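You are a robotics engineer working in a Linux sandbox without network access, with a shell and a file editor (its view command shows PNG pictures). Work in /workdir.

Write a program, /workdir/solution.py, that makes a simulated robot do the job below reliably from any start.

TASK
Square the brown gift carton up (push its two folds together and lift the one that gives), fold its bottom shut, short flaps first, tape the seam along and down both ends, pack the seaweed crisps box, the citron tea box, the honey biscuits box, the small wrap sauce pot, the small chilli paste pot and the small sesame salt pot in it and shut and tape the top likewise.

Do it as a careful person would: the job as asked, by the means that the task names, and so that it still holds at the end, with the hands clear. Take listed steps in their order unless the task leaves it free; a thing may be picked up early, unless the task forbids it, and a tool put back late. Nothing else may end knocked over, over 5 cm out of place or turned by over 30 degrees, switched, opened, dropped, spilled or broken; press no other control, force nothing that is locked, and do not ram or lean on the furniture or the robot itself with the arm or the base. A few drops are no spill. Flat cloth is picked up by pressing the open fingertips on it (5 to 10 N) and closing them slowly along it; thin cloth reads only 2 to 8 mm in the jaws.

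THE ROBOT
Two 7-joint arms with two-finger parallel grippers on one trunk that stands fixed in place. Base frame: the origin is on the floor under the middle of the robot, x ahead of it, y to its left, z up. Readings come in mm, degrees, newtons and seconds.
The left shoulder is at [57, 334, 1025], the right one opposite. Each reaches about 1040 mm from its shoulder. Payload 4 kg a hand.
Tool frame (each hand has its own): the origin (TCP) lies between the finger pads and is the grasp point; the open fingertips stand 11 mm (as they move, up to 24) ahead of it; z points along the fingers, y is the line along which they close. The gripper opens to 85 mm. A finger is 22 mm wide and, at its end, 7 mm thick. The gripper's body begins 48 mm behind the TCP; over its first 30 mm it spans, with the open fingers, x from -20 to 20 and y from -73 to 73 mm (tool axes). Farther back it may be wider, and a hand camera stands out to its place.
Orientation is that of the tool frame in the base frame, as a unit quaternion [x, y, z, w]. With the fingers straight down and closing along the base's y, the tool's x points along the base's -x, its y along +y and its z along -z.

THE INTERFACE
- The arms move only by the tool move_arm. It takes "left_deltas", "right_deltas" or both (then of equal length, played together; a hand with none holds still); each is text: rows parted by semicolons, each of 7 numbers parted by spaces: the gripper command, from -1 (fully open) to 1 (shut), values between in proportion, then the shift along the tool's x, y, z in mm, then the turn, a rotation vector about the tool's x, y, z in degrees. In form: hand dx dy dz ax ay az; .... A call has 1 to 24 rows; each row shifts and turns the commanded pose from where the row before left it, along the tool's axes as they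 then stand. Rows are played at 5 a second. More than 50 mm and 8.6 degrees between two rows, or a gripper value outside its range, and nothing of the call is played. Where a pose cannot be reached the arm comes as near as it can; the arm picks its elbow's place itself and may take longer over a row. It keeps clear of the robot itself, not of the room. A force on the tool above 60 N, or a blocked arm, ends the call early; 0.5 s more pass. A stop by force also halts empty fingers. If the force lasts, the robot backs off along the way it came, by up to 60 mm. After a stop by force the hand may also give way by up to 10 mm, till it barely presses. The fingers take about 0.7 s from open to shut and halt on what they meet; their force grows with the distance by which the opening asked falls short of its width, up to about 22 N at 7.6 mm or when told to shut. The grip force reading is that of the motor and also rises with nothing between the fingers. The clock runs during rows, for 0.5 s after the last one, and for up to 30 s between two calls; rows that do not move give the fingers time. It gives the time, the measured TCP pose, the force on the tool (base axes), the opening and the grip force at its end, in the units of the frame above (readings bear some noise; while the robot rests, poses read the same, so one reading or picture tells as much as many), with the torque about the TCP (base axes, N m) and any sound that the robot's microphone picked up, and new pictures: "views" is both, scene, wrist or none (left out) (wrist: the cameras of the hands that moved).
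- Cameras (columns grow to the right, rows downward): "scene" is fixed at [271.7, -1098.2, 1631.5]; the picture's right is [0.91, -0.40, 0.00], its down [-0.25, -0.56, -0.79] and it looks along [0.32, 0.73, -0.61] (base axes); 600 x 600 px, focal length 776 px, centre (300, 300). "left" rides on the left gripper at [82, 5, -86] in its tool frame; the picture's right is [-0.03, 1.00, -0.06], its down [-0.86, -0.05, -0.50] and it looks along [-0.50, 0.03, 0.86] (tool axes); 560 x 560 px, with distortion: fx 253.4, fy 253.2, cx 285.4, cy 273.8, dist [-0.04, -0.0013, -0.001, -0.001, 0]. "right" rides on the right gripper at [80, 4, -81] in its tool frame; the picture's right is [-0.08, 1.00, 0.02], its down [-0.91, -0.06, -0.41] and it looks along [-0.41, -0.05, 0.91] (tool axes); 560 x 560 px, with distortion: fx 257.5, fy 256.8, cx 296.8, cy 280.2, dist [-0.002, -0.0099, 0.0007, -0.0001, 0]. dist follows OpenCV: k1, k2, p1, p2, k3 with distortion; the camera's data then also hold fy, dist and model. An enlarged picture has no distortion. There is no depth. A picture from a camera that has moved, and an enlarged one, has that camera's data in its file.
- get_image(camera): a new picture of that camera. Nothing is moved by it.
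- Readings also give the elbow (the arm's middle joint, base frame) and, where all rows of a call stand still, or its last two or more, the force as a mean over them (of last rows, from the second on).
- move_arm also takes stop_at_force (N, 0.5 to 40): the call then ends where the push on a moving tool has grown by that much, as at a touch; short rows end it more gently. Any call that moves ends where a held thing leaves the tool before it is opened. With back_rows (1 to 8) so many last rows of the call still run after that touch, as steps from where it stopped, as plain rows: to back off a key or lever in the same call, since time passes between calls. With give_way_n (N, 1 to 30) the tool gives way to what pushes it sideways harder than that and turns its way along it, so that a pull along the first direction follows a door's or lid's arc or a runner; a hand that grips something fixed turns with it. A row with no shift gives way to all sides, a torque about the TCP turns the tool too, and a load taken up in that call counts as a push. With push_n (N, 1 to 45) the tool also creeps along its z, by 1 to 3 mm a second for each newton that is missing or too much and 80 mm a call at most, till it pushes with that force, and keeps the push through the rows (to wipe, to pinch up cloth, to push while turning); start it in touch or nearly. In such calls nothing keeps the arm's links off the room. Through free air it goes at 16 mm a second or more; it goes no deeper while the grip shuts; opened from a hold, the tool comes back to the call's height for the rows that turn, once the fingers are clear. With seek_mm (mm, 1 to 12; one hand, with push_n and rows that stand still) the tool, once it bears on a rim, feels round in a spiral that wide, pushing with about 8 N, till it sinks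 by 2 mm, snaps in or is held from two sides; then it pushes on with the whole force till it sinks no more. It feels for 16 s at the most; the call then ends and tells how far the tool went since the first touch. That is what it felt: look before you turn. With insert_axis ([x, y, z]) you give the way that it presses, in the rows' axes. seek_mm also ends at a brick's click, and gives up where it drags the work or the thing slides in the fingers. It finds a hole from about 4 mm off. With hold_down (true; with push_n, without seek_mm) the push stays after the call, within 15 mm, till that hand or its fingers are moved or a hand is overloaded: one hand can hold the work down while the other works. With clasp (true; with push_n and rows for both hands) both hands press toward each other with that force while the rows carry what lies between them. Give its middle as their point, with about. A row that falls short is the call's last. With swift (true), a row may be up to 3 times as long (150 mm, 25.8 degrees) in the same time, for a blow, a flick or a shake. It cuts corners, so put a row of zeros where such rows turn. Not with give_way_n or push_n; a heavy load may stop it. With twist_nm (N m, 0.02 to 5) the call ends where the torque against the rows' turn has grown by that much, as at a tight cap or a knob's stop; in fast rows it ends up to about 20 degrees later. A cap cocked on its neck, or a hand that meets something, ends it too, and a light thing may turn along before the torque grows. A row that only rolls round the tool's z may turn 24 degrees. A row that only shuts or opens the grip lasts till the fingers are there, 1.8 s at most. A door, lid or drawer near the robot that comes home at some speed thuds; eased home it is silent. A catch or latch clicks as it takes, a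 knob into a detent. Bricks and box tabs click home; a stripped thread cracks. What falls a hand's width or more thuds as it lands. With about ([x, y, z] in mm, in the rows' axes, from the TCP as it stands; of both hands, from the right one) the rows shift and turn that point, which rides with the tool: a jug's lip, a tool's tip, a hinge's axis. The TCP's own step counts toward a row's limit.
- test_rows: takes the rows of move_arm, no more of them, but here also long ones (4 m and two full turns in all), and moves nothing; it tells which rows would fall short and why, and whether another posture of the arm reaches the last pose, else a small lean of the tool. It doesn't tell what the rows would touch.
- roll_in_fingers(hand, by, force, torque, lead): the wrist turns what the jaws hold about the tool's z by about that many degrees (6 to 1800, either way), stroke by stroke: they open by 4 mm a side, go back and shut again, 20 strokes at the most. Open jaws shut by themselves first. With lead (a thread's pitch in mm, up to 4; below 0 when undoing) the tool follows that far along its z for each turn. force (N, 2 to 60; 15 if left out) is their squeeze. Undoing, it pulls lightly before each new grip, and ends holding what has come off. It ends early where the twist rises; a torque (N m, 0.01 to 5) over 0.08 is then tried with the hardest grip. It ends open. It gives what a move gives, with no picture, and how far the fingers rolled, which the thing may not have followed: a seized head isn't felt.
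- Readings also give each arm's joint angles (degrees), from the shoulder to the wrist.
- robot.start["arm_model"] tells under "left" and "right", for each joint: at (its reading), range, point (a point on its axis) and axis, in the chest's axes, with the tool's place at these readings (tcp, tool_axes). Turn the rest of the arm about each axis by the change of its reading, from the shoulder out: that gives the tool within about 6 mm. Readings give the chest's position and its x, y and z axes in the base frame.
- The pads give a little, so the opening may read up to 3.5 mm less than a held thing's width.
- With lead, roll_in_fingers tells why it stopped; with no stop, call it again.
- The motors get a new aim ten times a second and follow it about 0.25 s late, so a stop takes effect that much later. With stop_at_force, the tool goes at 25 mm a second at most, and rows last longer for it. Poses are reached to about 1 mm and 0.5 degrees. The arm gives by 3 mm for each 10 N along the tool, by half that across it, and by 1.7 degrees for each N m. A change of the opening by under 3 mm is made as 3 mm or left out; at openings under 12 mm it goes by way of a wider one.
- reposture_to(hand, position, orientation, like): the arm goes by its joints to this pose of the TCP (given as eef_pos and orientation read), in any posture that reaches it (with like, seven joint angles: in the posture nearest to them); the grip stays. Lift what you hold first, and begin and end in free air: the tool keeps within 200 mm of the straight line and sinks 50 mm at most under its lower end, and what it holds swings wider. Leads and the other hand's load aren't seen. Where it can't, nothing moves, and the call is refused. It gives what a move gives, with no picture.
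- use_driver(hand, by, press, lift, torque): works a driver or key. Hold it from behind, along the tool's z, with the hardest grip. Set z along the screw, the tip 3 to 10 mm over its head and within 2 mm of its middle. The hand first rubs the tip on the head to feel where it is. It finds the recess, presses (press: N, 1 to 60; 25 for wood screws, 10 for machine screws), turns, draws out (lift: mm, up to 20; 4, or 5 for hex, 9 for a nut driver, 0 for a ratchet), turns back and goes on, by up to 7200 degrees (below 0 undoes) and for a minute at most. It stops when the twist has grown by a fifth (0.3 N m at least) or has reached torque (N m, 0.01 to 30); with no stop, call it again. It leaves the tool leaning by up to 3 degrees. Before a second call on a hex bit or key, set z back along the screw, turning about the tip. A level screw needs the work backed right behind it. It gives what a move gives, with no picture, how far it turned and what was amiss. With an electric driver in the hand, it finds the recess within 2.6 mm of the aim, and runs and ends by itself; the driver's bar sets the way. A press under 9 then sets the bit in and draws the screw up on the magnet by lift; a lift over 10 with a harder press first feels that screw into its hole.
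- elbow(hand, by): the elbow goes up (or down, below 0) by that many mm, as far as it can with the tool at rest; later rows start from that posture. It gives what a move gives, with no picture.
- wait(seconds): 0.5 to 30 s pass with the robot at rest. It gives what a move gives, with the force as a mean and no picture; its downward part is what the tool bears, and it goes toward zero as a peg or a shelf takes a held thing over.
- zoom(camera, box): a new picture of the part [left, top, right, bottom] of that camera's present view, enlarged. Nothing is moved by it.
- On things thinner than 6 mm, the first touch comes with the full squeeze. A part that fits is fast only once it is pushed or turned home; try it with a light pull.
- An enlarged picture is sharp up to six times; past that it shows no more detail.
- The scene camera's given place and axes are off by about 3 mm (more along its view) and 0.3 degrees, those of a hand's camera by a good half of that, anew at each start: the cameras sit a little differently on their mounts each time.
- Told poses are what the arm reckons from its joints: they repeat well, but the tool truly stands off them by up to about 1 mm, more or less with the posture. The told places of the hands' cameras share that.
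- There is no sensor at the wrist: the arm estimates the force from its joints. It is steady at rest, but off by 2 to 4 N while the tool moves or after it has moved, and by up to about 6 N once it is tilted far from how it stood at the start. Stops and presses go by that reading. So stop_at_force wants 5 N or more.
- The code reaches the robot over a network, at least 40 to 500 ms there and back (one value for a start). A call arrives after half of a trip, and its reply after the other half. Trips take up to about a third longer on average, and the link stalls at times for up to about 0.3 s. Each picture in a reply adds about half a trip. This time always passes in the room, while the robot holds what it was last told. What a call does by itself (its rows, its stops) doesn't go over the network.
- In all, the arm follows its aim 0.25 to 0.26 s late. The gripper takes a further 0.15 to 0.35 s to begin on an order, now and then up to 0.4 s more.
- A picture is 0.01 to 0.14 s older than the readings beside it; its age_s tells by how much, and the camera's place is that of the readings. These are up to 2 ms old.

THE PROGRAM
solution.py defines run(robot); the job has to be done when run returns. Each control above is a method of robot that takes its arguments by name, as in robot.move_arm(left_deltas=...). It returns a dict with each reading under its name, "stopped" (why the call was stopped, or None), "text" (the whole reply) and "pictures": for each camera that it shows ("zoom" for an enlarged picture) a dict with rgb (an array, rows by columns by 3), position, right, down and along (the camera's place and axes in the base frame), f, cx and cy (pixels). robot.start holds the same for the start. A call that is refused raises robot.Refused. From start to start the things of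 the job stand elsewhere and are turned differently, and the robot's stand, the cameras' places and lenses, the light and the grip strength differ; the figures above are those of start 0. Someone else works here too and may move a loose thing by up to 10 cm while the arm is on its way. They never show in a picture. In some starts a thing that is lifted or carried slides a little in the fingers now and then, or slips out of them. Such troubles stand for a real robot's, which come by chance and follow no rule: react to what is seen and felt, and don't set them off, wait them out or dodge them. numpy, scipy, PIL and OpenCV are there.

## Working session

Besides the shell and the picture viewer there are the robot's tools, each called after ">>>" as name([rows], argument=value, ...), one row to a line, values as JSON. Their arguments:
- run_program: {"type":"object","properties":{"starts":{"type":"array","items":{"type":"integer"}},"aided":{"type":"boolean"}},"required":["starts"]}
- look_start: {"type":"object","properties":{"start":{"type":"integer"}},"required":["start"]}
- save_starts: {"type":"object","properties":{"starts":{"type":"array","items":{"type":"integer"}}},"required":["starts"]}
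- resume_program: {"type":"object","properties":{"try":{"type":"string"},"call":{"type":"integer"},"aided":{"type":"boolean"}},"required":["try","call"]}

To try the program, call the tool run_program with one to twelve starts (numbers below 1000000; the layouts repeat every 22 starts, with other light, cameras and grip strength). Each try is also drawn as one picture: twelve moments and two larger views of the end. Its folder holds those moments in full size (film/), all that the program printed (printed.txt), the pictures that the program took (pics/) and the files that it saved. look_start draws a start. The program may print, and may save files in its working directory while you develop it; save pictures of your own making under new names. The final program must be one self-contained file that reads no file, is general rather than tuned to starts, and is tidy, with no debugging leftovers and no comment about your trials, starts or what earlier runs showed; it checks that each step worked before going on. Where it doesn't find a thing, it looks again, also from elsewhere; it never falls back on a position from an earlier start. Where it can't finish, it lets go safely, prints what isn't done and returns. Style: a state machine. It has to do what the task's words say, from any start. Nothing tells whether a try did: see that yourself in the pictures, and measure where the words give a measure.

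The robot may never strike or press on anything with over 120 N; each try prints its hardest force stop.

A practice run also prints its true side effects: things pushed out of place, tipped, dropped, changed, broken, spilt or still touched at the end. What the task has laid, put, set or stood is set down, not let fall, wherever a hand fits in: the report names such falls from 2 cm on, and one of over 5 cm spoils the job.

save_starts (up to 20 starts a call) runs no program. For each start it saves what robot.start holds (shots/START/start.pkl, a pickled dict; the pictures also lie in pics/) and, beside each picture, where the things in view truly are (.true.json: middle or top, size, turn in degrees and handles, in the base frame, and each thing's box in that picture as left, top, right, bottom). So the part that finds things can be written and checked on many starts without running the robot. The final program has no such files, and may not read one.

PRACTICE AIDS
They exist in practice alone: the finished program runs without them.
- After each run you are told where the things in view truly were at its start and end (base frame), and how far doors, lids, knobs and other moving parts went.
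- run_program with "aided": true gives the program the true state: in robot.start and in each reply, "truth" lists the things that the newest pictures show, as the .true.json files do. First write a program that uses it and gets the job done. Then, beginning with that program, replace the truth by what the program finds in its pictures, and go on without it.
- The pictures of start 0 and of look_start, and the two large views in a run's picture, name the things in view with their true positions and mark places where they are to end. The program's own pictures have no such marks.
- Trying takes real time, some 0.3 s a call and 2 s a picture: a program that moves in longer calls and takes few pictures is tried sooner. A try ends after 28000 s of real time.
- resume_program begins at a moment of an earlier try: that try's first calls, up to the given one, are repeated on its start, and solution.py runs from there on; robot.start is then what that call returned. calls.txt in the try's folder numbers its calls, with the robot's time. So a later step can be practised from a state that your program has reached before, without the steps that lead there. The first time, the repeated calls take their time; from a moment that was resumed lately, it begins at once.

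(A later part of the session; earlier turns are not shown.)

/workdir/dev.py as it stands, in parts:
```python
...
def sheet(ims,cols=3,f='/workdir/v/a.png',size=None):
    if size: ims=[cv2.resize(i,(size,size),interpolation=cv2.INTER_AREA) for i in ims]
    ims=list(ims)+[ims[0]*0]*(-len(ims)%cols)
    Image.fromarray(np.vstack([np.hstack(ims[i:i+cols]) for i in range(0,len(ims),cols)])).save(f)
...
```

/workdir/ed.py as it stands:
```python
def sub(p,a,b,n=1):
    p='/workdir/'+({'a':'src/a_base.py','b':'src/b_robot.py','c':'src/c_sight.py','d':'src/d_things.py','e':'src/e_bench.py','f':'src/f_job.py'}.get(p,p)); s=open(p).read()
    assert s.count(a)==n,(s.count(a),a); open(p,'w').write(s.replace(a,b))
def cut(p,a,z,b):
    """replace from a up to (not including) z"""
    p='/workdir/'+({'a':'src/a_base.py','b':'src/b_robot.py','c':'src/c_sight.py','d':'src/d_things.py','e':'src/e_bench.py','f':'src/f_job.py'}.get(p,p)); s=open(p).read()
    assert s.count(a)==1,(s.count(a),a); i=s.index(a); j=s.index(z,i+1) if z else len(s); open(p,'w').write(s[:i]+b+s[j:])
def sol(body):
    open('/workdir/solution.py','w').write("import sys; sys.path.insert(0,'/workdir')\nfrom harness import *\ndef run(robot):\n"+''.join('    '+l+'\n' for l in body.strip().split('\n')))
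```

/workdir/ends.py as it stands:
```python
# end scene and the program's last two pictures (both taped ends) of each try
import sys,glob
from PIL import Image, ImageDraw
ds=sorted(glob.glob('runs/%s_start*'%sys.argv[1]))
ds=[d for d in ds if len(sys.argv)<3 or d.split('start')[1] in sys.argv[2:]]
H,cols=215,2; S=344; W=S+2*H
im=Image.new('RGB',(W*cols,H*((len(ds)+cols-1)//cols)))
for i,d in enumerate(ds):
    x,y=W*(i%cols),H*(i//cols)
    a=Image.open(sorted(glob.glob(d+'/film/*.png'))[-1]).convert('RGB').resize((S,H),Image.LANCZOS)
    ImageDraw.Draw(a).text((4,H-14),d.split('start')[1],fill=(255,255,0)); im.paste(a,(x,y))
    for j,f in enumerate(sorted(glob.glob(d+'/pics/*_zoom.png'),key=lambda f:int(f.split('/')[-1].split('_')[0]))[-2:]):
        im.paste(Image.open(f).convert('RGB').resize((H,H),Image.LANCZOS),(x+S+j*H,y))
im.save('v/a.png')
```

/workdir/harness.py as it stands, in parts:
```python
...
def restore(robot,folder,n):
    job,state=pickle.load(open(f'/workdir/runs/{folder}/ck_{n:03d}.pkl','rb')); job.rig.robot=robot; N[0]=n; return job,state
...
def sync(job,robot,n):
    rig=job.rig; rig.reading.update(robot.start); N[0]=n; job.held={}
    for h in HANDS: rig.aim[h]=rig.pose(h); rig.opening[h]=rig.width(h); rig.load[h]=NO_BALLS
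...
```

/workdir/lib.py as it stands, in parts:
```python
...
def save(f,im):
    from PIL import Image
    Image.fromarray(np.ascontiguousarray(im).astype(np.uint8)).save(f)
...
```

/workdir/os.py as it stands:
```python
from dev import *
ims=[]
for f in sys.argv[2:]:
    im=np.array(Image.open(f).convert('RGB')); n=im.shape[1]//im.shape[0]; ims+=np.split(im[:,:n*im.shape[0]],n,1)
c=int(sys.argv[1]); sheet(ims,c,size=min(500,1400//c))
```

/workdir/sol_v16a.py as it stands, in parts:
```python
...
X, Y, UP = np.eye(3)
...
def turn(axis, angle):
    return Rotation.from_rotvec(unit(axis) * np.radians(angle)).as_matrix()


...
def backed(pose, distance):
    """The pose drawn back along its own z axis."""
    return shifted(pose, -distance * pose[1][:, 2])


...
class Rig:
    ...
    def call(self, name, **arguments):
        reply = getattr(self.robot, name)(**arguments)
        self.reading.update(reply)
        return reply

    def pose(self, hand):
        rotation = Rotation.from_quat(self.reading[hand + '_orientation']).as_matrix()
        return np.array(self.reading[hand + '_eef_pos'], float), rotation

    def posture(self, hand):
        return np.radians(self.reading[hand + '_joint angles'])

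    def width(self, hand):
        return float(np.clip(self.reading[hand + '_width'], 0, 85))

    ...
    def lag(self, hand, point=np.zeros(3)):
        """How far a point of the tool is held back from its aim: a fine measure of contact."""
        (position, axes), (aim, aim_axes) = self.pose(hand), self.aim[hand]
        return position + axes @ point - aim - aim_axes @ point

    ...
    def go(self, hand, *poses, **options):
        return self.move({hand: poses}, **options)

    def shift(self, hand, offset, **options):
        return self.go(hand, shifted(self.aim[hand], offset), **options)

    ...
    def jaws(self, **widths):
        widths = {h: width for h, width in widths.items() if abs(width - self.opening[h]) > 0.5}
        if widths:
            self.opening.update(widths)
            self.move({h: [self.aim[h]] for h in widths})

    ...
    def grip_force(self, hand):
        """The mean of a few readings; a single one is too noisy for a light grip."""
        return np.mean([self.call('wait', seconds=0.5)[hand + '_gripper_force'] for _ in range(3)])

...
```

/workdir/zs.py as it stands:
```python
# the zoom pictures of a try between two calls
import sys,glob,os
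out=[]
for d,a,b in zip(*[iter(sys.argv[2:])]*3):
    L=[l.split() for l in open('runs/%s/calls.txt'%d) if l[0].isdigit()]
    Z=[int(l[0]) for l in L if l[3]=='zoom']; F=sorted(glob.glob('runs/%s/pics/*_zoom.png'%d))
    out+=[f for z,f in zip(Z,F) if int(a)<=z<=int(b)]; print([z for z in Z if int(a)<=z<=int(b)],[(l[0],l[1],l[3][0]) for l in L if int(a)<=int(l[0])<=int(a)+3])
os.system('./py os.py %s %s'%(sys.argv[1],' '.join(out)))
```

```bash
cd /workdir && python3 ends.py 112 && cp v/a.png v/e112.png; awk '$1>=300{printf "%s%s ", $1, substr($4,1,1)}' runs/112_start185/calls.txt | fold -w 4000; echo; python3 zs.py 10 112_start185 330 710
```

```text
300m 301m 302m 303w 304w 305w 306r 307r 308z 309m 310m 311m 312m 313m 314z 315m 316r 317r 318z 319m 320m 321m 322w 323w 324w 325m 326m 327w 328w 329w 330m 331m 332w 333w 334w 335m 336w 337w 338w 339r 340r 341z 342m 343m 344m 345m 346m 347z 348m 349r 350r 351z 352m 353m 354m 355w 356w 357w 358m 359w 360w 361w 362r 363r 364z 365m 366m 367m 368m 369m 370z 371m 372r 373z 374m 375m 376m 377w 378w 379w 380m 381w 382w 383w 384r 385r 386m 387m 388m 389m 390m 391r 392m 393r 394r 395z 396m 397m 398m 399m 400w 401w 402w 403m 404m 405w 406w 407w 408m 409w 410w 411w 412m 413m 414m 415r 416z 417m 418r 419z 420r 421r 422z 423r 424z 425r 426z 427r 428r 429z 430r 431r 432z 433r 434r 435z 436r 437r 438r 439z 440m 441r 442m 443r 444r 445r 446z 447z 448m 449m 450m 451m 452m 453m 454r 455r 456z 457m 458r 459r 460z 461r 462z 463r 464z 465r 466z 467r 468r 469z 470r 471r 472z 473r 474r 475z 476r 477r 478r 479z 480r 481r 482r 483r 484z 485m 486m 487m 488w 489w 490w 491m 492m 493w 494w 495w 496m 497m 498w 499w 500w 501m 502m 503w 504w 505w 506m 507m 508w 509w 510w 511m 512m 513w 514w 515w 516m 517m 518m 519r 520r 521z 522r 523z 524r 525z 526r 527z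 528r 529z 530r 531r 532z 533r 534r 535z 536r 537r 538z 539r 540r 541r 542z 543r 544r 545r 546r 547z 548m 549m 550m 551w 552w 553w 554m 555m 556w 557w 558w 559m 560m 561w 562w 563w 564m 565m 566w 567w 568w 569m 570m 571w 572w 573w 574m 575m 576w 577w 578w 579m 580m 581m 582r 583r 584z 585r 586z 587r 588z 589r 590z 591r 592z 593r 594r 595z 596r 597r 598z 599r 600r 601z 602r 603r 604r 605z 606r 607r 608r 609r 610z 611m 612m 613m 614w 615w 616w 617m 618m 619w 620w 621w 622m 623m 624w 625w 626w 627m 628m 629w 630w 631w 632m 633m 634w 635w 636w 637m 638m 639w 640w 641w 642m 643m 644m 645r 646r 647z 648r 649z 650r 651z 652r 653z 654r 655z 656r 657r 658z 659r 660r 661z 662r 663r 664z 665r 666r 667r 668z 669r 670r 671r 672r 673r 674r 675z 676m 677m 678m 679w 680w 681w 682m 683m 684w 685w 686w 687m 688m 689w 690w 691w 692m 693m 694w 695w 696w 697m 698m 699w 700w 701w 702m 703m 704w 705w 706w 707m 708m 
[341, 347, 351, 364, 370, 373, 395, 416, 419, 422, 424, 426, 429, 432, 435, 439, 446, 447, 456, 460, 462, 464, 466, 469, 472, 475, 479, 484, 521, 523, 525, 527, 529, 532, 535, 538, 542, 547, 584, 586, 588, 590, 592, 595, 598, 601, 605, 610, 647, 649, 651, 653, 655, 658, 661, 664, 668, 675] [('330', '836.0', 'm'), ('331', '837.1', 'm'), ('332', '838.4', 'w'), ('333', '839.6', 'w')]
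```

View /workdir/v/e112.png

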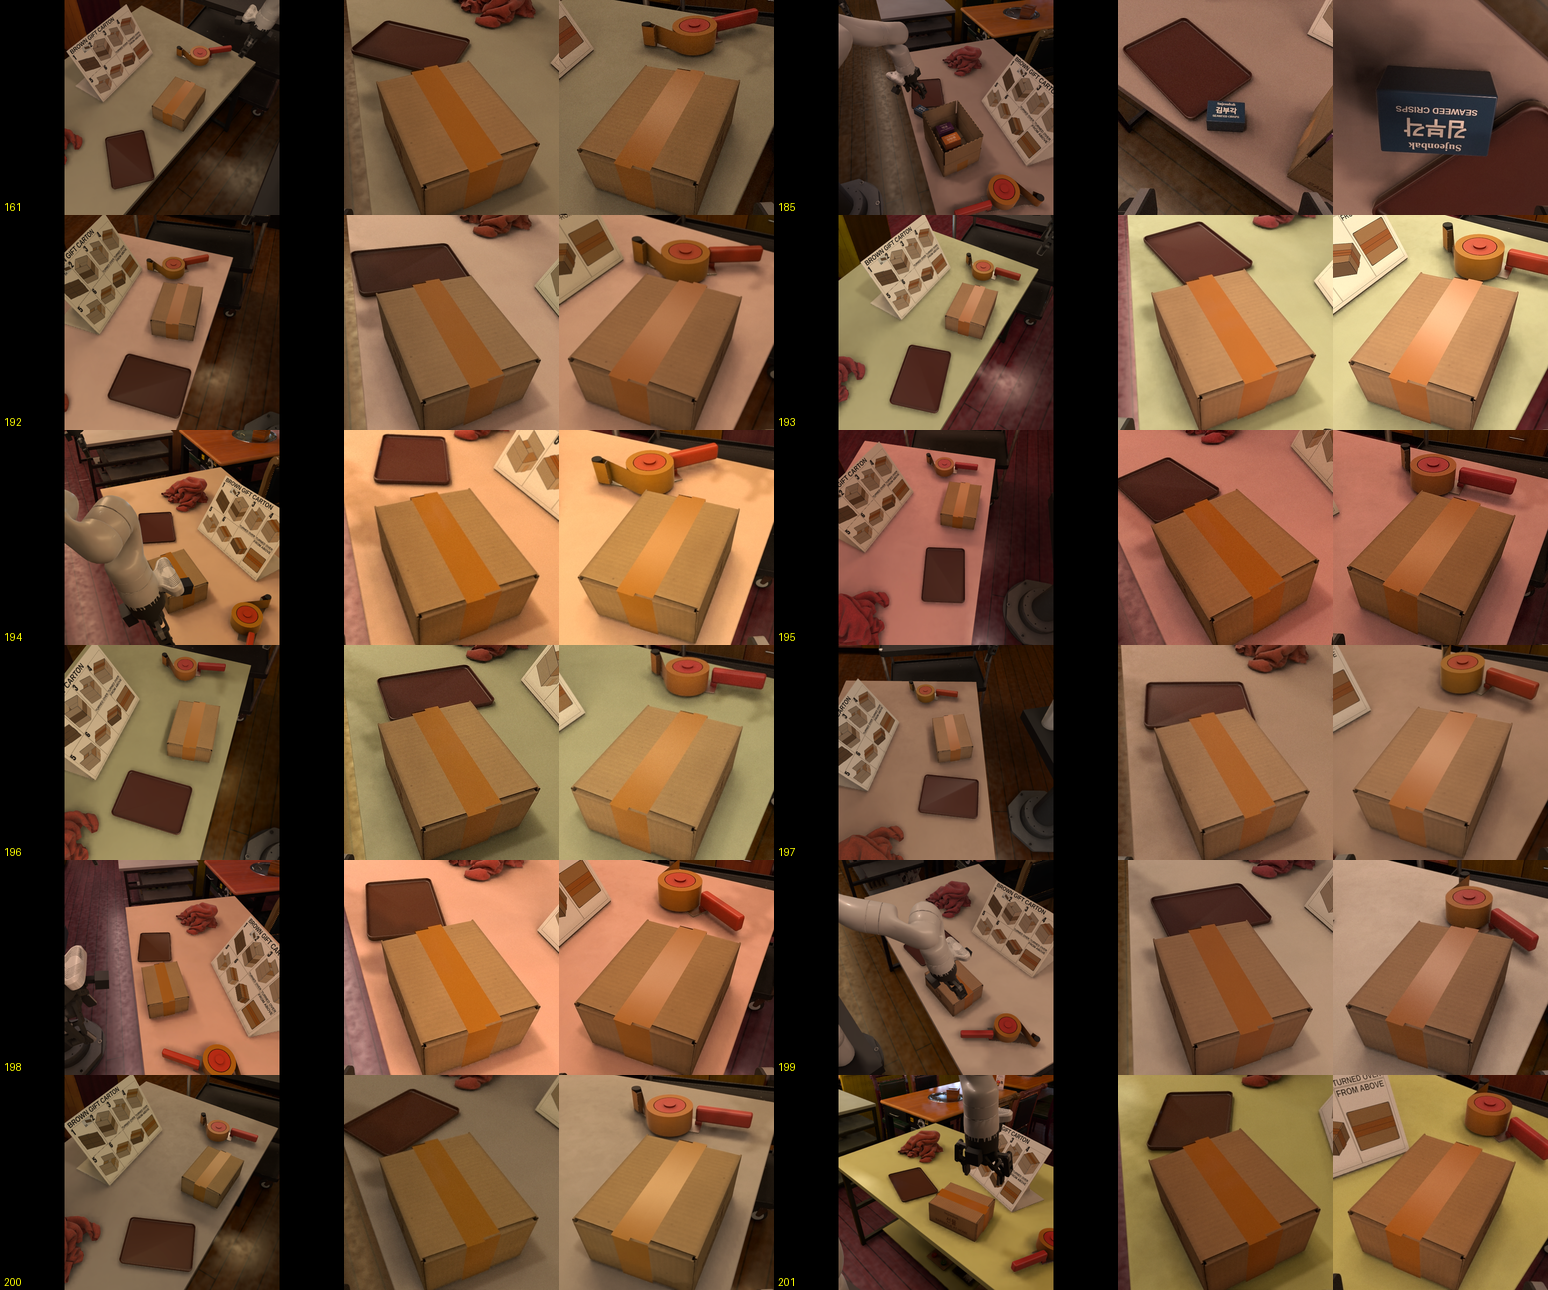

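View /workdir/v/a.png

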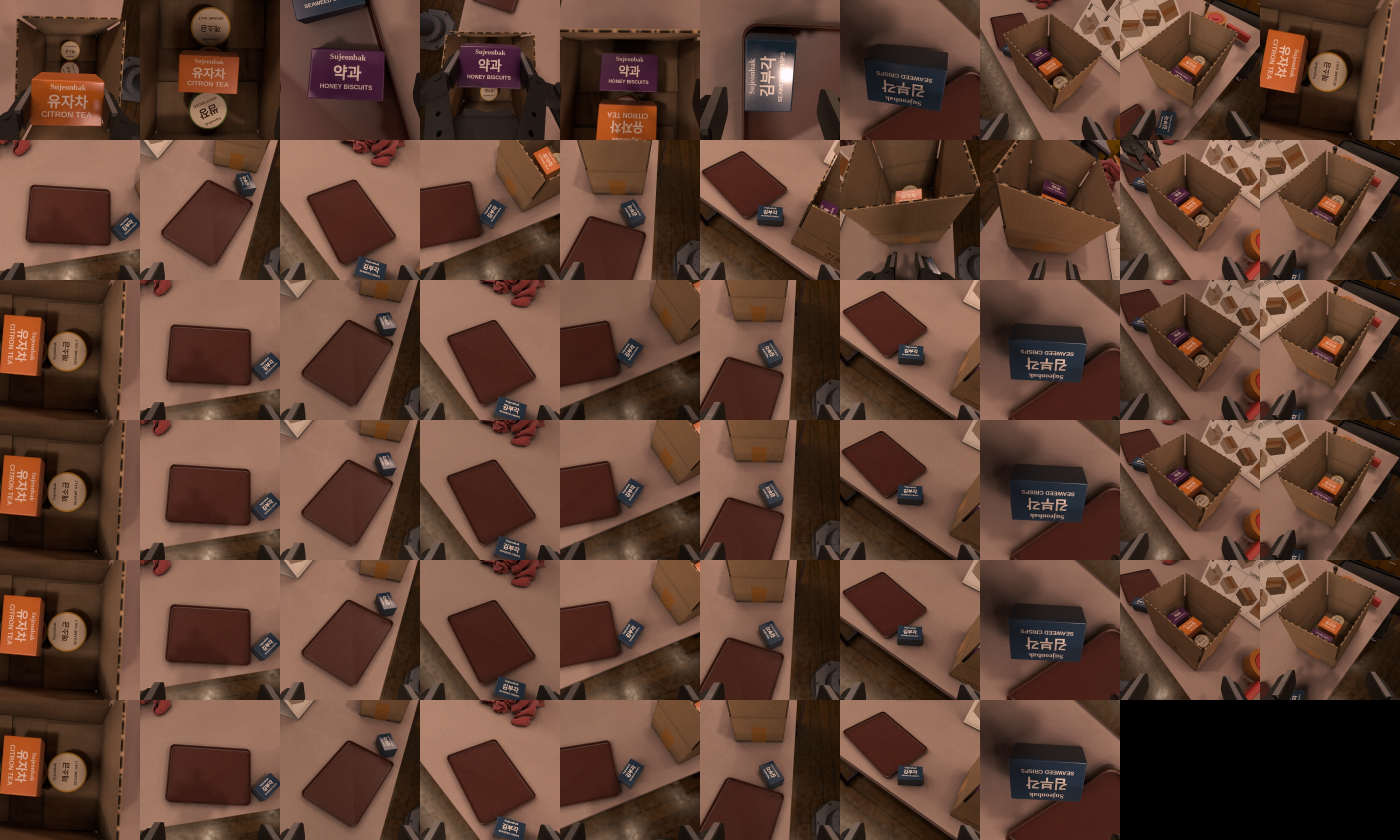

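```bash
cd /workdir && cat nips.py; python3 -c "
from ed import *
sol('''
job,state=restore(robot,'110_start185',0); sync(job,robot,485); rig=job.rig
def where(tag):
    r=rig.call('get_image',camera='right'); Image.fromarray(r['pictures']['right']['rgb']).save('r_%s.png'%tag)
    t=[t for t in r['truth'] if t['name']=='seaweed crisps box'][0]; A=turn(UP,t['yaw']); p,R=rig.pose('right')
    print(tag,t['size'],(p-t['centre'])@A,(A.T@R).round(2).tolist(),np.degrees(rig.posture('right')).round())
for deeper in (0,4,4):
    rig.jaws(right=80); rig.go('right',backed(rig.aim['right'],-deeper-.01)); where('d%d'%N[0]); out=[]
    for s in (0,.5,.7,.9,1.1):
        rig.jaws(right=76); rig.jaws(right=72-s); f=rig.grip_force('right'); out.append('%.1f: %.2f w%.1f'%(s,f,rig.width('right')))
        if f>1.2: break
    print(*out,sep=' | ')
''')"
```

```text
import sys,re,glob
for d in sorted(sum([glob.glob(f'runs/{a}*') for a in sys.argv[1:]],[])):
    L=[l for l in open(d+'/moves.txt') if ' zoom ' not in l]; out=[]
    for l in L:
        w=l.split(); m=re.search(r' w([\d.]+)/([\d.]+)',l)
        if len(w)>3 and w[2].split(':')[0] in('pick_up','pack','set_down') and m:
            x=float(m[1])
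            if 42<x<51 or 68<x<77: out.append((w[0]+w[3]+' ' if not out else '')+w[2][:2]+m[1]+'/'+m[2]+('!' if 'stopped' in l else ''))
            elif out and w[2].startswith('set_down'):
                print(d[5:],*out); out=[]
```

>>> resume_program(try="112_start185", call=485, aided=true)

```text
start 185: the program ran to its end; ended at 1312 s after 84 calls; force stops 0; side effects: none; picture: runs/113_start185/film.png
truly, at the start (base frame, mm): brown gift carton middle [675.0, -173.0, 741.0], turned -97.0 degrees; seaweed crisps box middle [777.0, 211.0, 761.0], turned -18.0 degrees; brown gift carton inside top [636.0, -169.0, 822.0], turned -97.0 degrees; citron tea box middle [727.0, 53.0, 761.0], turned -28.0 degrees; honey biscuits box middle [749.0, 130.0, 761.0], turned -37.0 degrees; small wrap sauce pot middle [668.0, 153.0, 761.0], turned -44.0 degrees; small chilli paste pot middle [619.0, 62.0, 761.0], turned 106.0 degrees; small sesame salt pot middle [692.0, 221.0, 761.0], turned 54.0 degrees; brown gift carton front bottom flap middle [590.0, -163.0, 741.0], turned to 0.0 degrees (shut 90.0, open 0.0); brown gift carton left bottom flap middle [596.0, -139.0, 747.0], turned to 0.0 degrees (shut 90.0, open 0.0); brown gift carton back bottom flap middle [570.0, -322.0, 750.0], turned to 0.0 degrees (shut 90.0, open 0.0); brown gift carton right bottom flap middle [571.0, -347.0, 744.0], turned to -0.0 degrees (shut 90.0, open 0.0); brown gift carton left wall middle [678.0, -148.0, 747.0], turned to 2.0 degrees (shut 90.0, open 0.0); brown gift carton back wall middle [656.0, -332.0, 750.0], turned to 178.0 degrees (shut 90.0, open 0.0); brown gift carton right wall middle [653.0, -357.0, 744.0], turned to 2.0 degrees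 (shut 90.0, open 0.0); brown gift carton left top flap middle [760.0, -158.0, 747.0], turned to 0.0 degrees (shut 90.0, open 0.0)
truly, at the end (base frame, mm): brown gift carton middle [737.0, -268.0, 786.0], turned -91.0 degrees; seaweed crisps box middle [621.0, -15.0, 757.0], turned -64.0 degrees; brown gift carton inside top [655.0, -266.0, 747.0], turned -91.0 degrees; citron tea box middle [657.0, -270.0, 798.0], turned 179.0 degrees; honey biscuits box middle [657.0, -207.0, 800.0], turned -1.0 degrees; small wrap sauce pot middle [657.0, -213.0, 764.0], turned 24.0 degrees; small chilli paste pot middle [656.0, -271.0, 762.0], turned -72.0 degrees; small sesame salt pot middle [656.0, -327.0, 764.0], turned 1.0 degrees; brown gift carton left wall middle [657.0, -162.0, 786.0], turned to 87.6 degrees (shut 90.0, open 0.0); goods tray middle [704.0, 133.0, 745.0], turned 162.0 degrees; brown gift carton left top flap middle [657.0, -162.0, 869.0], turned to -0.0 degrees (shut 90.0, open 0.0); brown gift carton left bottom flap middle [658.0, -203.0, 745.0], turned to 89.8 degrees (shut 90.0, open 0.0); brown gift carton back bottom flap middle [614.0, -272.0, 741.0], turned to 90.1 degrees (shut 90.0, open 0.0); brown gift carton back wall middle [573.0, -271.0, 786.0], turned to 92.4 degrees (shut 90.0, open 0.0); brown gift carton front bottom flap middle [696.0, -267.0, 741.0], turned to 90.1 degrees (shut 90.0, open 0.0); brown gift carton back top flap middle [574.0, -271.0, 873.0], turned to 1.2 degrees (shut 90.0, open 0.0)
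truly, parts that move: brown gift carton front bottom flap turns from 90 (shut) to 0 (open) degrees: 0 at the start, -0.2 to 90.3 on the way, 90.1 at the end; brown gift carton left bottom flap turns from 90 (shut) to 0 (open) degrees: 0 at the start, 0 to 92.9 on the way, 89.8 at the end; brown gift carton back bottom flap turns from 90 (shut) to 0 (open) degrees: 0 at the start, 0 to 90.3 on the way, 90.1 at the end; brown gift carton right bottom flap turns from 90 (shut) to 0 (open) degrees: -0 at the start, -0 to 92.3 on the way, 89.8 at the end; brown gift carton left wall turns from 90 (shut) to 0 (open) degrees: 2 at the start, 2 to 91.6 on the way, 87.6 at the end; brown gift carton back wall turns from 90 (shut) to 0 (open) degrees: 178 at the start, 45 to 178 on the way, 92.4 at the end; brown gift carton right wall turns from 90 (shut) to 0 (open) degrees: 2 at the start, 2 to 135 on the way, 87.6 at the end; brown gift carton left top flap turns from 90 (shut) to 0 (open) degrees: 0 at the start, 0 to 0 on the way, -0 at the end
d487 [72.0, 46.0, 36.0] [-0.3  0.8 15.6] [[-0.01, -1.0, 0.01], [-0.98, 0.01, 0.21], [-0.21, -0.0, -0.98]] [ 13.  58. -33.  75.  42.  46. 148.]
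0.0: 0.10 w72.5 | 0.5: 0.07 w71.2 | 0.7: 0.03 w71.2 | 0.9: 0.07 w71.2 | 1.1: 0.10 w71.2
d515 [72.0, 46.0, 36.0] [ 0.   2.1 11.3] [[-0.01, -1.0, 0.01], [-0.98, 0.01, 0.21], [-0.21, -0.0, -0.98]] [ 13.  59. -33.  75.  42.  46. 148.]
0.0: 0.07 w72.5 | 0.5: 0.07 w71.2 | 0.7: 0.03 w71.2 | 0.9: 0.10 w71.2 | 1.1: 0.03 w71.2
d543 [72.0, 46.0, 36.0] [-0.1  3.   7.8] [[-0.01, -1.0, 0.01], [-0.98, 0.01, 0.21], [-0.21, -0.0, -0.98]] [ 14.  59. -33.  75.  42.  45. 148.]
0.0: 0.07 w72.5 | 0.5: 0.07 w71.2 | 0.7: 0.10 w71.2 | 0.9: 0.03 w71.2 | 1.1: 0.03 w71.2
```

```bash
cd /workdir && python3 nips.py 110 099 098 | cut -c1-260; python3 -c "
from ed import *
sol('''
job,state=restore(robot,'110_start185',0); sync(job,robot,485); rig=job.rig
def at(a,b):
    rig.jaws(right=a); w=rig.width('right'); rig.jaws(right=b); w1=rig.width('right'); f=rig.call('wait',seconds=.5)['right_gripper_force']; return '%.1f>%.1f: %.1f>%.1f/%.1f f%.1f'%(a,b,w,w1,rig.width('right'),f)
print(*[at(a,71.3) for a in (75,75.3,75.6,76,76.3,76.6,77,78,80,85)],sep=' | ')
rig.jaws(right=80); rig.shift('right',60*UP)
print(*[at(76,b) for b in np.arange(72.6,69,-.2)],sep=' | ')
print(*[at(b+4.7,b) for b in np.arange(72,70,-.2)],sep=' | ')
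print(*[at(50,b) for b in np.arange(46.4,43.5,-.2)],sep=' | ')
''')"
```

```text
098_start128 398l pi76.0/0.0 pi72.2/0.6 pi76.0/0.2 pi71.8/1.9 pi71.8/1.3 se71.8/0.9 se71.8/1.4 se71.8/1.7
098_start128 447l pi76.4/0.1 pi71.8/0.4 pi71.8/1.4 pa71.8/0.9 pa71.8/0.8 pa71.8/0.9 pa71.8/1.4 se71.8/1.1 se71.8/0.8 se71.8/1.4
098_start128 473r pi76.0/0.1 pi72.2/0.0 pi76.0/0.1 pi72.2/0.0 pi76.0/0.2 pi71.8/1.4 pi71.8/1.7 pa71.8/1.6 pa71.8/1.4 se71.8/1.9 se71.8/1.4 se71.8/2.1
098_start128 507l pi49.5/0.0 pi46.0/0.8 pi49.9/0.1 pi45.6/1.6 pi45.6/2.2 se45.6/1.9 se45.6/1.8 se45.6/2.6
098_start128 559l pi50.3/0.1 pi46.0/0.9 pi46.0/0.6 pa46.0/1.2 pa46.0/1.2 se46.0/0.5 se46.0/1.0 se45.6/1.5
098_start128 583r pi76.4/0.0 pi71.8/0.8 pi71.8/0.6 pa71.8/1.3 pa71.8/0.5 se71.8/0.5 se71.8/0.8 se71.8/0.7
099_start128 423l pi76.0/0.1 pi72.2/0.3 pi76.0/0.0 pi72.2/0.1 pi76.0/0.1 pi71.8/1.3 pi71.8/1.7 pa71.8/1.5 pi50.3/0.0 pi47.2/6.8 pi45.6/2.3 pa45.6/3.0 se45.6/2.8 se45.6/2.9 se45.6/2.7! se45.6/3.3
099_start128 493r pi76.0/0.1 pi72.2/1.0 pi76.0/0.0 pi71.8/1.8 pi71.8/1.6 pa71.8/1.6 pa71.8/1.5 se71.8/1.3 se71.8/1.6 se71.8/1.4
099_start128 520l pi50.3/0.1 pi46.0/1.3 pi46.0/1.2 pa46.0/0.8 pi50.3/0.0 pi45.6/1.3 pi45.6/1.4 pa45.6/1.0 se45.6/1.2 se45.6/1.5 se45.6/1.3
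099_start128 581r pi76.4/0.1 pi71.8/0.5 pi71.8/0.5 pa71.8/0.3 pa71.8/0.5 se71.8/0.7 se71.8/0.9 se71.8/2.0
099_start128 603l pi76.4/0.0 pi72.2/0.8 pi72.2/1.0 pa72.2/1.1 pa72.2/0.6 se72.2/1.2 se72.2/1.2 se72.2/2.3
099_start128 626r pi76.4/0.1 pi72.2/0.8 pi72.2/1.6 pa72.2/1.2 pa72.2/1.1 se72.2/1.4 se72.2/1.3 se72.2/1.6
110_start161 515l pi76.2/0.1 pi72.2/1.5 pi72.2/0.9 pa72.2/0.7 pa72.2/1.0 se72.2/1.0 se72.2/0.4 se72.2/1.0
110_start161 539r pi76.2/0.1 pi72.2/0.8 pi72.2/1.0 pa72.2/1.2 pa72.2/0.8 se72.2/1.0 se72.2/0.6 se72.2/1.3
110_start161 562r pi75.8/0.1 pi72.2/0.2 pi75.8/0.0 pi72.2/0.0 pi75.8/0.1 pi71.8/1.7 pi71.8/1.3 pa71.8/1.5 pa71.8/1.4 se71.8/1.4 se71.8/1.1 se71.8/1.2
110_start161 595r pi76.2/0.1 pi72.2/0.3 pi72.2/1.0 pa72.2/0.4 pa72.2/1.1 se72.2/1.0 se72.2/1.3 se72.2/1.0
110_start185 262r pi50.8/19.9 pa50.8/19.2 pa50.8/19.5 se50.8/19.6 se50.8/19.1
110_start185 318r pi76.0/0.1 pi72.0/0.3 pi76.0/0.0 pi71.6/2.3 pi71.6/1.5 pa71.6/1.8 pa71.6/2.1 se71.6/2.7 se71.6/2.0 se71.6/2.9
110_start185 346r pi76.4/0.1 pi71.6/1.1 pi71.6/0.7 pa71.6/0.8 pa71.6/0.6 se71.6/1.0 se71.6/0.4 se71.6/1.8
110_start185 370l pi50.4/1.0 pi45.6/1.7 pi45.6/1.6 pa45.6/1.2 se45.6/1.3 se45.6/0.9 se45.6/1.2
110_start185 394r pi76.4/0.0 pi71.6/0.7 pi71.6/0.8 pa71.6/0.5 pa71.6/1.4 se71.6/0.7 se71.6/1.3 se71.6/1.1
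```

>>> resume_program(try="112_start185", call=485, aided=true)

```text
start 185: the program ran to its end; ended at 1416 s after 161 calls; force stops 0; side effects: none; picture: runs/114_start185/film.png
truly, at the start (base frame, mm): brown gift carton middle [675.0, -173.0, 741.0], turned -97.0 degrees; seaweed crisps box middle [777.0, 211.0, 761.0], turned -18.0 degrees; brown gift carton inside top [636.0, -169.0, 822.0], turned -97.0 degrees; citron tea box middle [727.0, 53.0, 761.0], turned -28.0 degrees; honey biscuits box middle [749.0, 130.0, 761.0], turned -37.0 degrees; small wrap sauce pot middle [668.0, 153.0, 761.0], turned -44.0 degrees; small chilli paste pot middle [619.0, 62.0, 761.0], turned 106.0 degrees; small sesame salt pot middle [692.0, 221.0, 761.0], turned 54.0 degrees; brown gift carton front bottom flap middle [590.0, -163.0, 741.0], turned to 0.0 degrees (shut 90.0, open 0.0); brown gift carton left bottom flap middle [596.0, -139.0, 747.0], turned to 0.0 degrees (shut 90.0, open 0.0); brown gift carton back bottom flap middle [570.0, -322.0, 750.0], turned to 0.0 degrees (shut 90.0, open 0.0); brown gift carton right bottom flap middle [571.0, -347.0, 744.0], turned to -0.0 degrees (shut 90.0, open 0.0); brown gift carton left wall middle [678.0, -148.0, 747.0], turned to 2.0 degrees (shut 90.0, open 0.0); brown gift carton back wall middle [656.0, -332.0, 750.0], turned to 178.0 degrees (shut 90.0, open 0.0); brown gift carton right wall middle [653.0, -357.0, 744.0], turned to 2.0 degrees (shut 90.0, open 0.0); brown gift carton left top flap middle [760.0, -158.0, 747.0], turned to 0.0 degrees (shut 90.0, open 0.0)
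truly, at the end (base frame, mm): brown gift carton middle [737.0, -268.0, 786.0], turned -91.0 degrees; seaweed crisps box middle [621.0, -15.0, 757.0], turned -64.0 degrees; citron tea box middle [657.0, -270.0, 798.0], turned 179.0 degrees; honey biscuits box middle [657.0, -207.0, 800.0], turned -1.0 degrees; small chilli paste pot middle [656.0, -271.0, 762.0], turned -72.0 degrees; brown gift carton left top flap middle [657.0, -162.0, 869.0], turned to -0.0 degrees (shut 90.0, open 0.0); brown gift carton left wall middle [657.0, -162.0, 786.0], turned to 87.6 degrees (shut 90.0, open 0.0); goods tray middle [704.0, 133.0, 745.0], turned 162.0 degrees; brown gift carton left bottom flap middle [658.0, -203.0, 745.0], turned to 89.8 degrees (shut 90.0, open 0.0); brown gift carton back top flap middle [574.0, -271.0, 873.0], turned to 1.2 degrees (shut 90.0, open 0.0); brown gift carton back wall middle [573.0, -271.0, 786.0], turned to 92.4 degrees (shut 90.0, open 0.0); brown gift carton back bottom flap middle [614.0, -272.0, 741.0], turned to 90.1 degrees (shut 90.0, open 0.0); brown gift carton front bottom flap middle [696.0, -267.0, 741.0], turned to 90.1 degrees (shut 90.0, open 0.0); brown gift carton front top flap middle [737.0, -268.0, 873.0], turned to -0.2 degrees (shut 90.0, open 0.0); brown gift carton right bottom flap middle [652.0, -335.0, 745.0], turned to 89.8 degrees (shut 90.0, open 0.0); brown gift carton right top flap middle [653.0, -376.0, 869.0], turned to 0.0 degrees (shut 90.0, open 0.0)
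truly, parts that move: brown gift carton front bottom flap turns from 90 (shut) to 0 (open) degrees: 0 at the start, 0 to 90.1 on the way, 90.1 at the end; brown gift carton left bottom flap turns from 90 (shut) to 0 (open) degrees: 0 at the start, 0 to 89.8 on the way, 89.8 at the end; brown gift carton back bottom flap turns from 90 (shut) to 0 (open) degrees: 0 at the start, 0 to 90.1 on the way, 90.1 at the end; brown gift carton right bottom flap turns from 90 (shut) to 0 (open) degrees: -0 at the start, -0 to 89.8 on the way, 89.8 at the end; brown gift carton left wall turns from 90 (shut) to 0 (open) degrees: 2 at the start, 2 to 87.6 on the way, 87.6 at the end; brown gift carton back wall turns from 90 (shut) to 0 (open) degrees: 178 at the start, 92.4 to 178 on the way, 92.4 at the end; brown gift carton right wall turns from 90 (shut) to 0 (open) degrees: 2 at the start, 2 to 87.6 on the way, 87.6 at the end; brown gift carton left top flap turns from 90 (shut) to 0 (open) degrees: 0 at the start, 0 to 0 on the way, -0 at the end
75.0>71.3: 75.2>71.2/71.2 f0.0 | 75.3>71.3: 75.2>71.2/71.2 f0.1 | 75.6>71.3: 76.4>71.2/71.2 f0.1 | 76.0>71.3: 76.4>71.2/71.2 f0.1 | 76.3>71.3: 76.4>71.2/71.2 f0.0 | 76.6>71.3: 77.3>71.2/71.2 f0.1 | 77.0>71.3: 77.3>71.2/71.2 f0.2 | 78.0>71.3: 78.3>71.2/71.2 f0.1 | 80.0>71.3: 80.4>71.2/71.2 f0.0 | 85.0>71.3: 85.0>71.2/71.2 f0.0
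76.0>72.6: 76.4>73.3/73.3 f0.0 | 76.0>72.4: 76.4>72.5/72.5 f0.1 | 76.0>72.2: 76.4>72.5/72.5 f0.1 | 76.0>72.0: 76.4>72.5/72.5 f0.0 | 76.0>71.8: 76.4>72.5/72.5 f0.1 | 76.0>71.6: 76.4>72.5/72.5 f0.0 | 76.0>71.4: 76.4>71.2/71.2 f0.0 | 76.0>71.2: 76.4>71.2/71.2 f0.1 | 76.0>71.0: 76.4>71.2/71.2 f0.0 | 76.0>70.8: 76.4>71.2/71.2 f0.0 | 76.0>70.6: 76.4>71.2/71.2 f0.0 | 76.0>70.4: 76.4>70.3/70.3 f0.0 | 76.0>70.2: 76.4>70.3/70.3 f0.2 | 76.0>70.0: 76.4>70.3/70.3 f0.2 | 76.0>69.8: 76.4>70.3/70.3 f0.0 | 76.0>69.6: 76.4>70.3/70.3 f0.0 | 76.0>69.4: 76.4>69.3/69.3 f0.1 | 76.0>69.2: 76.4>69.3/69.3 f0.0
76.7>72.0: 77.3>72.5/72.5 f0.2 | 76.5>71.8: 77.3>72.5/72.5 f0.0 | 76.3>71.6: 76.4>72.5/72.5 f0.0 | 76.1>71.4: 76.4>71.2/71.2 f0.1 | 75.9>71.2: 76.4>71.2/71.2 f0.0 | 75.7>71.0: 76.4>71.2/71.2 f0.1 | 75.5>70.8: 76.4>71.2/71.2 f0.1 | 75.3>70.6: 75.2>71.2/71.2 f0.0 | 75.1>70.4: 75.2>70.3/70.3 f0.0 | 74.9>70.2: 75.2>70.3/70.3 f0.1
50.0>46.4: 50.4>46.4/46.4 f0.1 | 50.0>46.2: 50.4>46.4/46.4 f0.2 | 50.0>46.0: 50.4>46.4/46.4 f0.1 | 50.0>45.8: 50.4>46.4/46.4 f0.0 | 50.0>45.6: 50.4>45.1/45.1 f0.0 | 50.0>45.4: 50.4>45.1/45.1 f0.1 | 50.0>45.2: 50.4>45.1/45.1 f0.1 | 50.0>45.0: 50.4>45.1/45.1 f0.1 | 50.0>44.8: 50.4>45.1/45.1 f0.0 | 50.0>44.6: 50.4>45.1/45.1 f0.1 | 50.0>44.4: 50.4>44.3/44.3 f0.1 | 50.0>44.2: 50.4>44.3/44.3 f0.1 | 50.0>44.0: 50.4>44.3/44.3 f0.0 | 50.0>43.8: 50.4>44.3/44.3 f0.1 | 50.0>43.6: 50.4>44.3/44.3 f0.0
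```

```bash
cd /workdir; python3 -c "
from ed import *
sol('''
job,state=restore(robot,'110_start185',0); sync(job,robot,485); rig=job.rig
for b in (71,70,70):
    rig.jaws(right=76); rig.jaws(right=b); print(b,rig.width('right'),rig.reading['right_gripper_force'],rig.grip_force('right'),[l for l in rig.reading['text'].split(chr(10)) if 'heard' in l])
rig.shift('right',60*UP); print(rig.width('right'),rig.grip_force('right')); rig.call('wait',seconds=20); rig.shift('right',-60*UP,step=8); rig.jaws(right=80); rig.shift('right',60*UP)
''')"
```

```text
(no output)
```

>>> resume_program(try="112_start185", call=485)

```text
start 185: the program ran to its end; ended at 1260 s after 23 calls; force stops 0; side effects: none; picture: runs/115_start185/film.png
truly, at the start (base frame, mm): brown gift carton middle [675.0, -173.0, 741.0], turned -97.0 degrees; seaweed crisps box middle [777.0, 211.0, 761.0], turned -18.0 degrees; brown gift carton inside top [636.0, -169.0, 822.0], turned -97.0 degrees; citron tea box middle [727.0, 53.0, 761.0], turned -28.0 degrees; honey biscuits box middle [749.0, 130.0, 761.0], turned -37.0 degrees; small wrap sauce pot middle [668.0, 153.0, 761.0], turned -44.0 degrees; small chilli paste pot middle [619.0, 62.0, 761.0], turned 106.0 degrees; small sesame salt pot middle [692.0, 221.0, 761.0], turned 54.0 degrees; brown gift carton front bottom flap middle [590.0, -163.0, 741.0], turned to 0.0 degrees (shut 90.0, open 0.0); brown gift carton left bottom flap middle [596.0, -139.0, 747.0], turned to 0.0 degrees (shut 90.0, open 0.0); brown gift carton back bottom flap middle [570.0, -322.0, 750.0], turned to 0.0 degrees (shut 90.0, open 0.0); brown gift carton right bottom flap middle [571.0, -347.0, 744.0], turned to -0.0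 degrees (shut 90.0, open 0.0); brown gift carton left wall middle [678.0, -148.0, 747.0], turned to 2.0 degrees (shut 90.0, open 0.0); brown gift carton back wall middle [656.0, -332.0, 750.0], turned to 178.0 degrees (shut 90.0, open 0.0); brown gift carton right wall middle [653.0, -357.0, 744.0], turned to 2.0 degrees (shut 90.0, open 0.0); brown gift carton left top flap middle [760.0, -158.0, 747.0], turned to 0.0 degrees (shut 90.0, open 0.0)
truly, at the end (base frame, mm): brown gift carton middle [737.0, -268.0, 786.0], turned -91.0 degrees; seaweed crisps box middle [620.0, -14.0, 757.0], turned -64.0 degrees; citron tea box middle [657.0, -270.0, 798.0], turned 179.0 degrees; honey biscuits box middle [657.0, -207.0, 800.0], turned -1.0 degrees; small chilli paste pot middle [656.0, -271.0, 762.0], turned -72.0 degrees; brown gift carton left top flap middle [657.0, -162.0, 869.0], turned to -0.0 degrees (shut 90.0, open 0.0); brown gift carton left wall middle [657.0, -162.0, 786.0], turned to 87.6 degrees (shut 90.0, open 0.0); goods tray middle [704.0, 133.0, 745.0], turned 162.0 degrees; brown gift carton left bottom flap middle [658.0, -203.0, 745.0], turned to 89.8 degrees (shut 90.0, open 0.0); brown gift carton back top flap middle [574.0, -271.0, 873.0], turned to 1.2 degrees (shut 90.0, open 0.0); brown gift carton back wall middle [573.0, -271.0, 786.0], turned to 92.4 degrees (shut 90.0, open 0.0); brown gift carton back bottom flap middle [614.0, -272.0, 741.0], turned to 90.1 degrees (shut 90.0, open 0.0); brown gift carton front bottom flap middle [696.0, -267.0, 741.0], turned to 90.1 degrees (shut 90.0, open 0.0); brown gift carton front top flap middle [737.0, -268.0, 873.0], turned to -0.2 degrees (shut 90.0, open 0.0); brown gift carton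 right bottom flap middle [652.0, -335.0, 745.0], turned to 89.8 degrees (shut 90.0, open 0.0); brown gift carton right top flap middle [653.0, -376.0, 869.0], turned to 0.0 degrees (shut 90.0, open 0.0)
truly, parts that move: brown gift carton front bottom flap turns from 90 (shut) to 0 (open) degrees: 0 at the start, 0 to 90.1 on the way, 90.1 at the end; brown gift carton left bottom flap turns from 90 (shut) to 0 (open) degrees: 0 at the start, 0 to 89.8 on the way, 89.8 at the end; brown gift carton back bottom flap turns from 90 (shut) to 0 (open) degrees: 0 at the start, 0 to 90.1 on the way, 90.1 at the end; brown gift carton right bottom flap turns from 90 (shut) to 0 (open) degrees: -0 at the start, -0 to 89.8 on the way, 89.8 at the end; brown gift carton left wall turns from 90 (shut) to 0 (open) degrees: 2 at the start, 2 to 87.6 on the way, 87.6 at the end; brown gift carton back wall turns from 90 (shut) to 0 (open) degrees: 178 at the start, 92.4 to 178 on the way, 92.4 at the end; brown gift carton right wall turns from 90 (shut) to 0 (open) degrees: 2 at the start, 2 to 87.6 on the way, 87.6 at the end; brown gift carton left top flap turns from 90 (shut) to 0 (open) degrees: 0 at the start, 0 to 0 on the way, -0 at the end
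71 71.2 0.0 0.06666666666666667 []
70 70.3 0.1 0.19999999999999998 []
70 70.3 0.1 0.06666666666666667 []
70.3 0.10000000000000002
```

```bash
cd /workdir && python3 -c "
from ed import *
sol('''
job,state=restore(robot,'110_start185',0); sync(job,robot,485); rig=job.rig; ims=[]
for b in (76,71,70,69,68,67,66):
    rig.jaws(right=77); rig.jaws(right=b); f=rig.grip_force('right'); print(b,rig.width('right'),round(f,2),rig.lag('right'),[l for l in rig.reading['text'].split(chr(10)) if 'heard' in l])
    ims.append(rig.call('zoom',camera='right',box=[170,230,430,490])['pictures']['zoom']['rgb'])
    if f>.65: break
sheet([ims[0],ims[1],ims[-1]],3)
rig.shift('right',60*UP); print(rig.width('right'),rig.grip_force('right')); rig.call('wait',seconds=20); rig.shift('right',-60*UP,step=8); rig.jaws(right=80); rig.shift('right',60*UP)
''')"
```

```text
(no output)
```

>>> resume_program(try="112_start185", call=485)

```text
start 185: the program ran to its end; ended at 1267 s after 32 calls; force stops 0; side effects: none; picture: runs/116_start185/film.png
truly, at the start (base frame, mm): brown gift carton middle [675.0, -173.0, 741.0], turned -97.0 degrees; seaweed crisps box middle [777.0, 211.0, 761.0], turned -18.0 degrees; brown gift carton inside top [636.0, -169.0, 822.0], turned -97.0 degrees; citron tea box middle [727.0, 53.0, 761.0], turned -28.0 degrees; honey biscuits box middle [749.0, 130.0, 761.0], turned -37.0 degrees; small wrap sauce pot middle [668.0, 153.0, 761.0], turned -44.0 degrees; small chilli paste pot middle [619.0, 62.0, 761.0], turned 106.0 degrees; small sesame salt pot middle [692.0, 221.0, 761.0], turned 54.0 degrees; brown gift carton front bottom flap middle [590.0, -163.0, 741.0], turned to 0.0 degrees (shut 90.0, open 0.0); brown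 gift carton left bottom flap middle [596.0, -139.0, 747.0], turned to 0.0 degrees (shut 90.0, open 0.0); brown gift carton back bottom flap middle [570.0, -322.0, 750.0], turned to 0.0 degrees (shut 90.0, open 0.0); brown gift carton right bottom flap middle [571.0, -347.0, 744.0], turned to -0.0 degrees (shut 90.0, open 0.0); brown gift carton left wall middle [678.0, -148.0, 747.0], turned to 2.0 degrees (shut 90.0, open 0.0); brown gift carton back wall middle [656.0, -332.0, 750.0], turned to 178.0 degrees (shut 90.0, open 0.0); brown gift carton right wall middle [653.0, -357.0, 744.0], turned to 2.0 degrees (shut 90.0, open 0.0); brown gift carton left top flap middle [760.0, -158.0, 747.0], turned to 0.0 degrees (shut 90.0, open 0.0)
truly, at the end (base frame, mm): brown gift carton middle [737.0, -268.0, 786.0], turned -91.0 degrees; seaweed crisps box middle [621.0, -15.0, 757.0], turned -64.0 degrees; citron tea box middle [657.0, -270.0, 798.0], turned 179.0 degrees; honey biscuits box middle [657.0, -207.0, 800.0], turned -1.0 degrees; small chilli paste pot middle [656.0, -271.0, 762.0], turned -72.0 degrees; brown gift carton left top flap middle [657.0, -162.0, 869.0], turned to -0.0 degrees (shut 90.0, open 0.0); brown gift carton left wall middle [657.0, -162.0, 786.0], turned to 87.6 degrees (shut 90.0, open 0.0); goods tray middle [704.0, 133.0, 745.0], turned 162.0 degrees; brown gift carton left bottom flap middle [658.0, -203.0, 745.0], turned to 89.8 degrees (shut 90.0, open 0.0); brown gift carton back top flap middle [574.0, -271.0, 873.0], turned to 1.2 degrees (shut 90.0, open 0.0); brown gift carton back wall middle [573.0, -271.0, 786.0], turned to 92.4 degrees (shut 90.0, open 0.0); brown gift carton back bottom flap middle [614.0, -272.0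, 741.0], turned to 90.1 degrees (shut 90.0, open 0.0); brown gift carton front bottom flap middle [696.0, -267.0, 741.0], turned to 90.1 degrees (shut 90.0, open 0.0); brown gift carton front top flap middle [737.0, -268.0, 873.0], turned to -0.2 degrees (shut 90.0, open 0.0); brown gift carton right bottom flap middle [652.0, -335.0, 745.0], turned to 89.8 degrees (shut 90.0, open 0.0); brown gift carton right top flap middle [653.0, -376.0, 869.0], turned to 0.0 degrees (shut 90.0, open 0.0)
truly, parts that move: brown gift carton front bottom flap turns from 90 (shut) to 0 (open) degrees: 0 at the start, 0 to 90.1 on the way, 90.1 at the end; brown gift carton left bottom flap turns from 90 (shut) to 0 (open) degrees: 0 at the start, 0 to 89.8 on the way, 89.8 at the end; brown gift carton back bottom flap turns from 90 (shut) to 0 (open) degrees: 0 at the start, 0 to 90.1 on the way, 90.1 at the end; brown gift carton right bottom flap turns from 90 (shut) to 0 (open) degrees: -0 at the start, -0 to 89.8 on the way, 89.8 at the end; brown gift carton left wall turns from 90 (shut) to 0 (open) degrees: 2 at the start, 2 to 87.6 on the way, 87.6 at the end; brown gift carton back wall turns from 90 (shut) to 0 (open) degrees: 178 at the start, 92.4 to 178 on the way, 92.4 at the end; brown gift carton right wall turns from 90 (shut) to 0 (open) degrees: 2 at the start, 2 to 87.6 on the way, 87.6 at the end; brown gift carton left top flap turns from 90 (shut) to 0 (open) degrees: 0 at the start, 0 to 0 on the way, -0 at the end
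76 77.3 0.07 [0.1 0.2 0.3] []
71 71.2 0.03 [0.1 0.2 0.3] []
70 70.3 0.27 [0.1 0.1 0.4] []
69 69.9 1.5 [0.1 0.1 0.5] []
69.5 1.2
```

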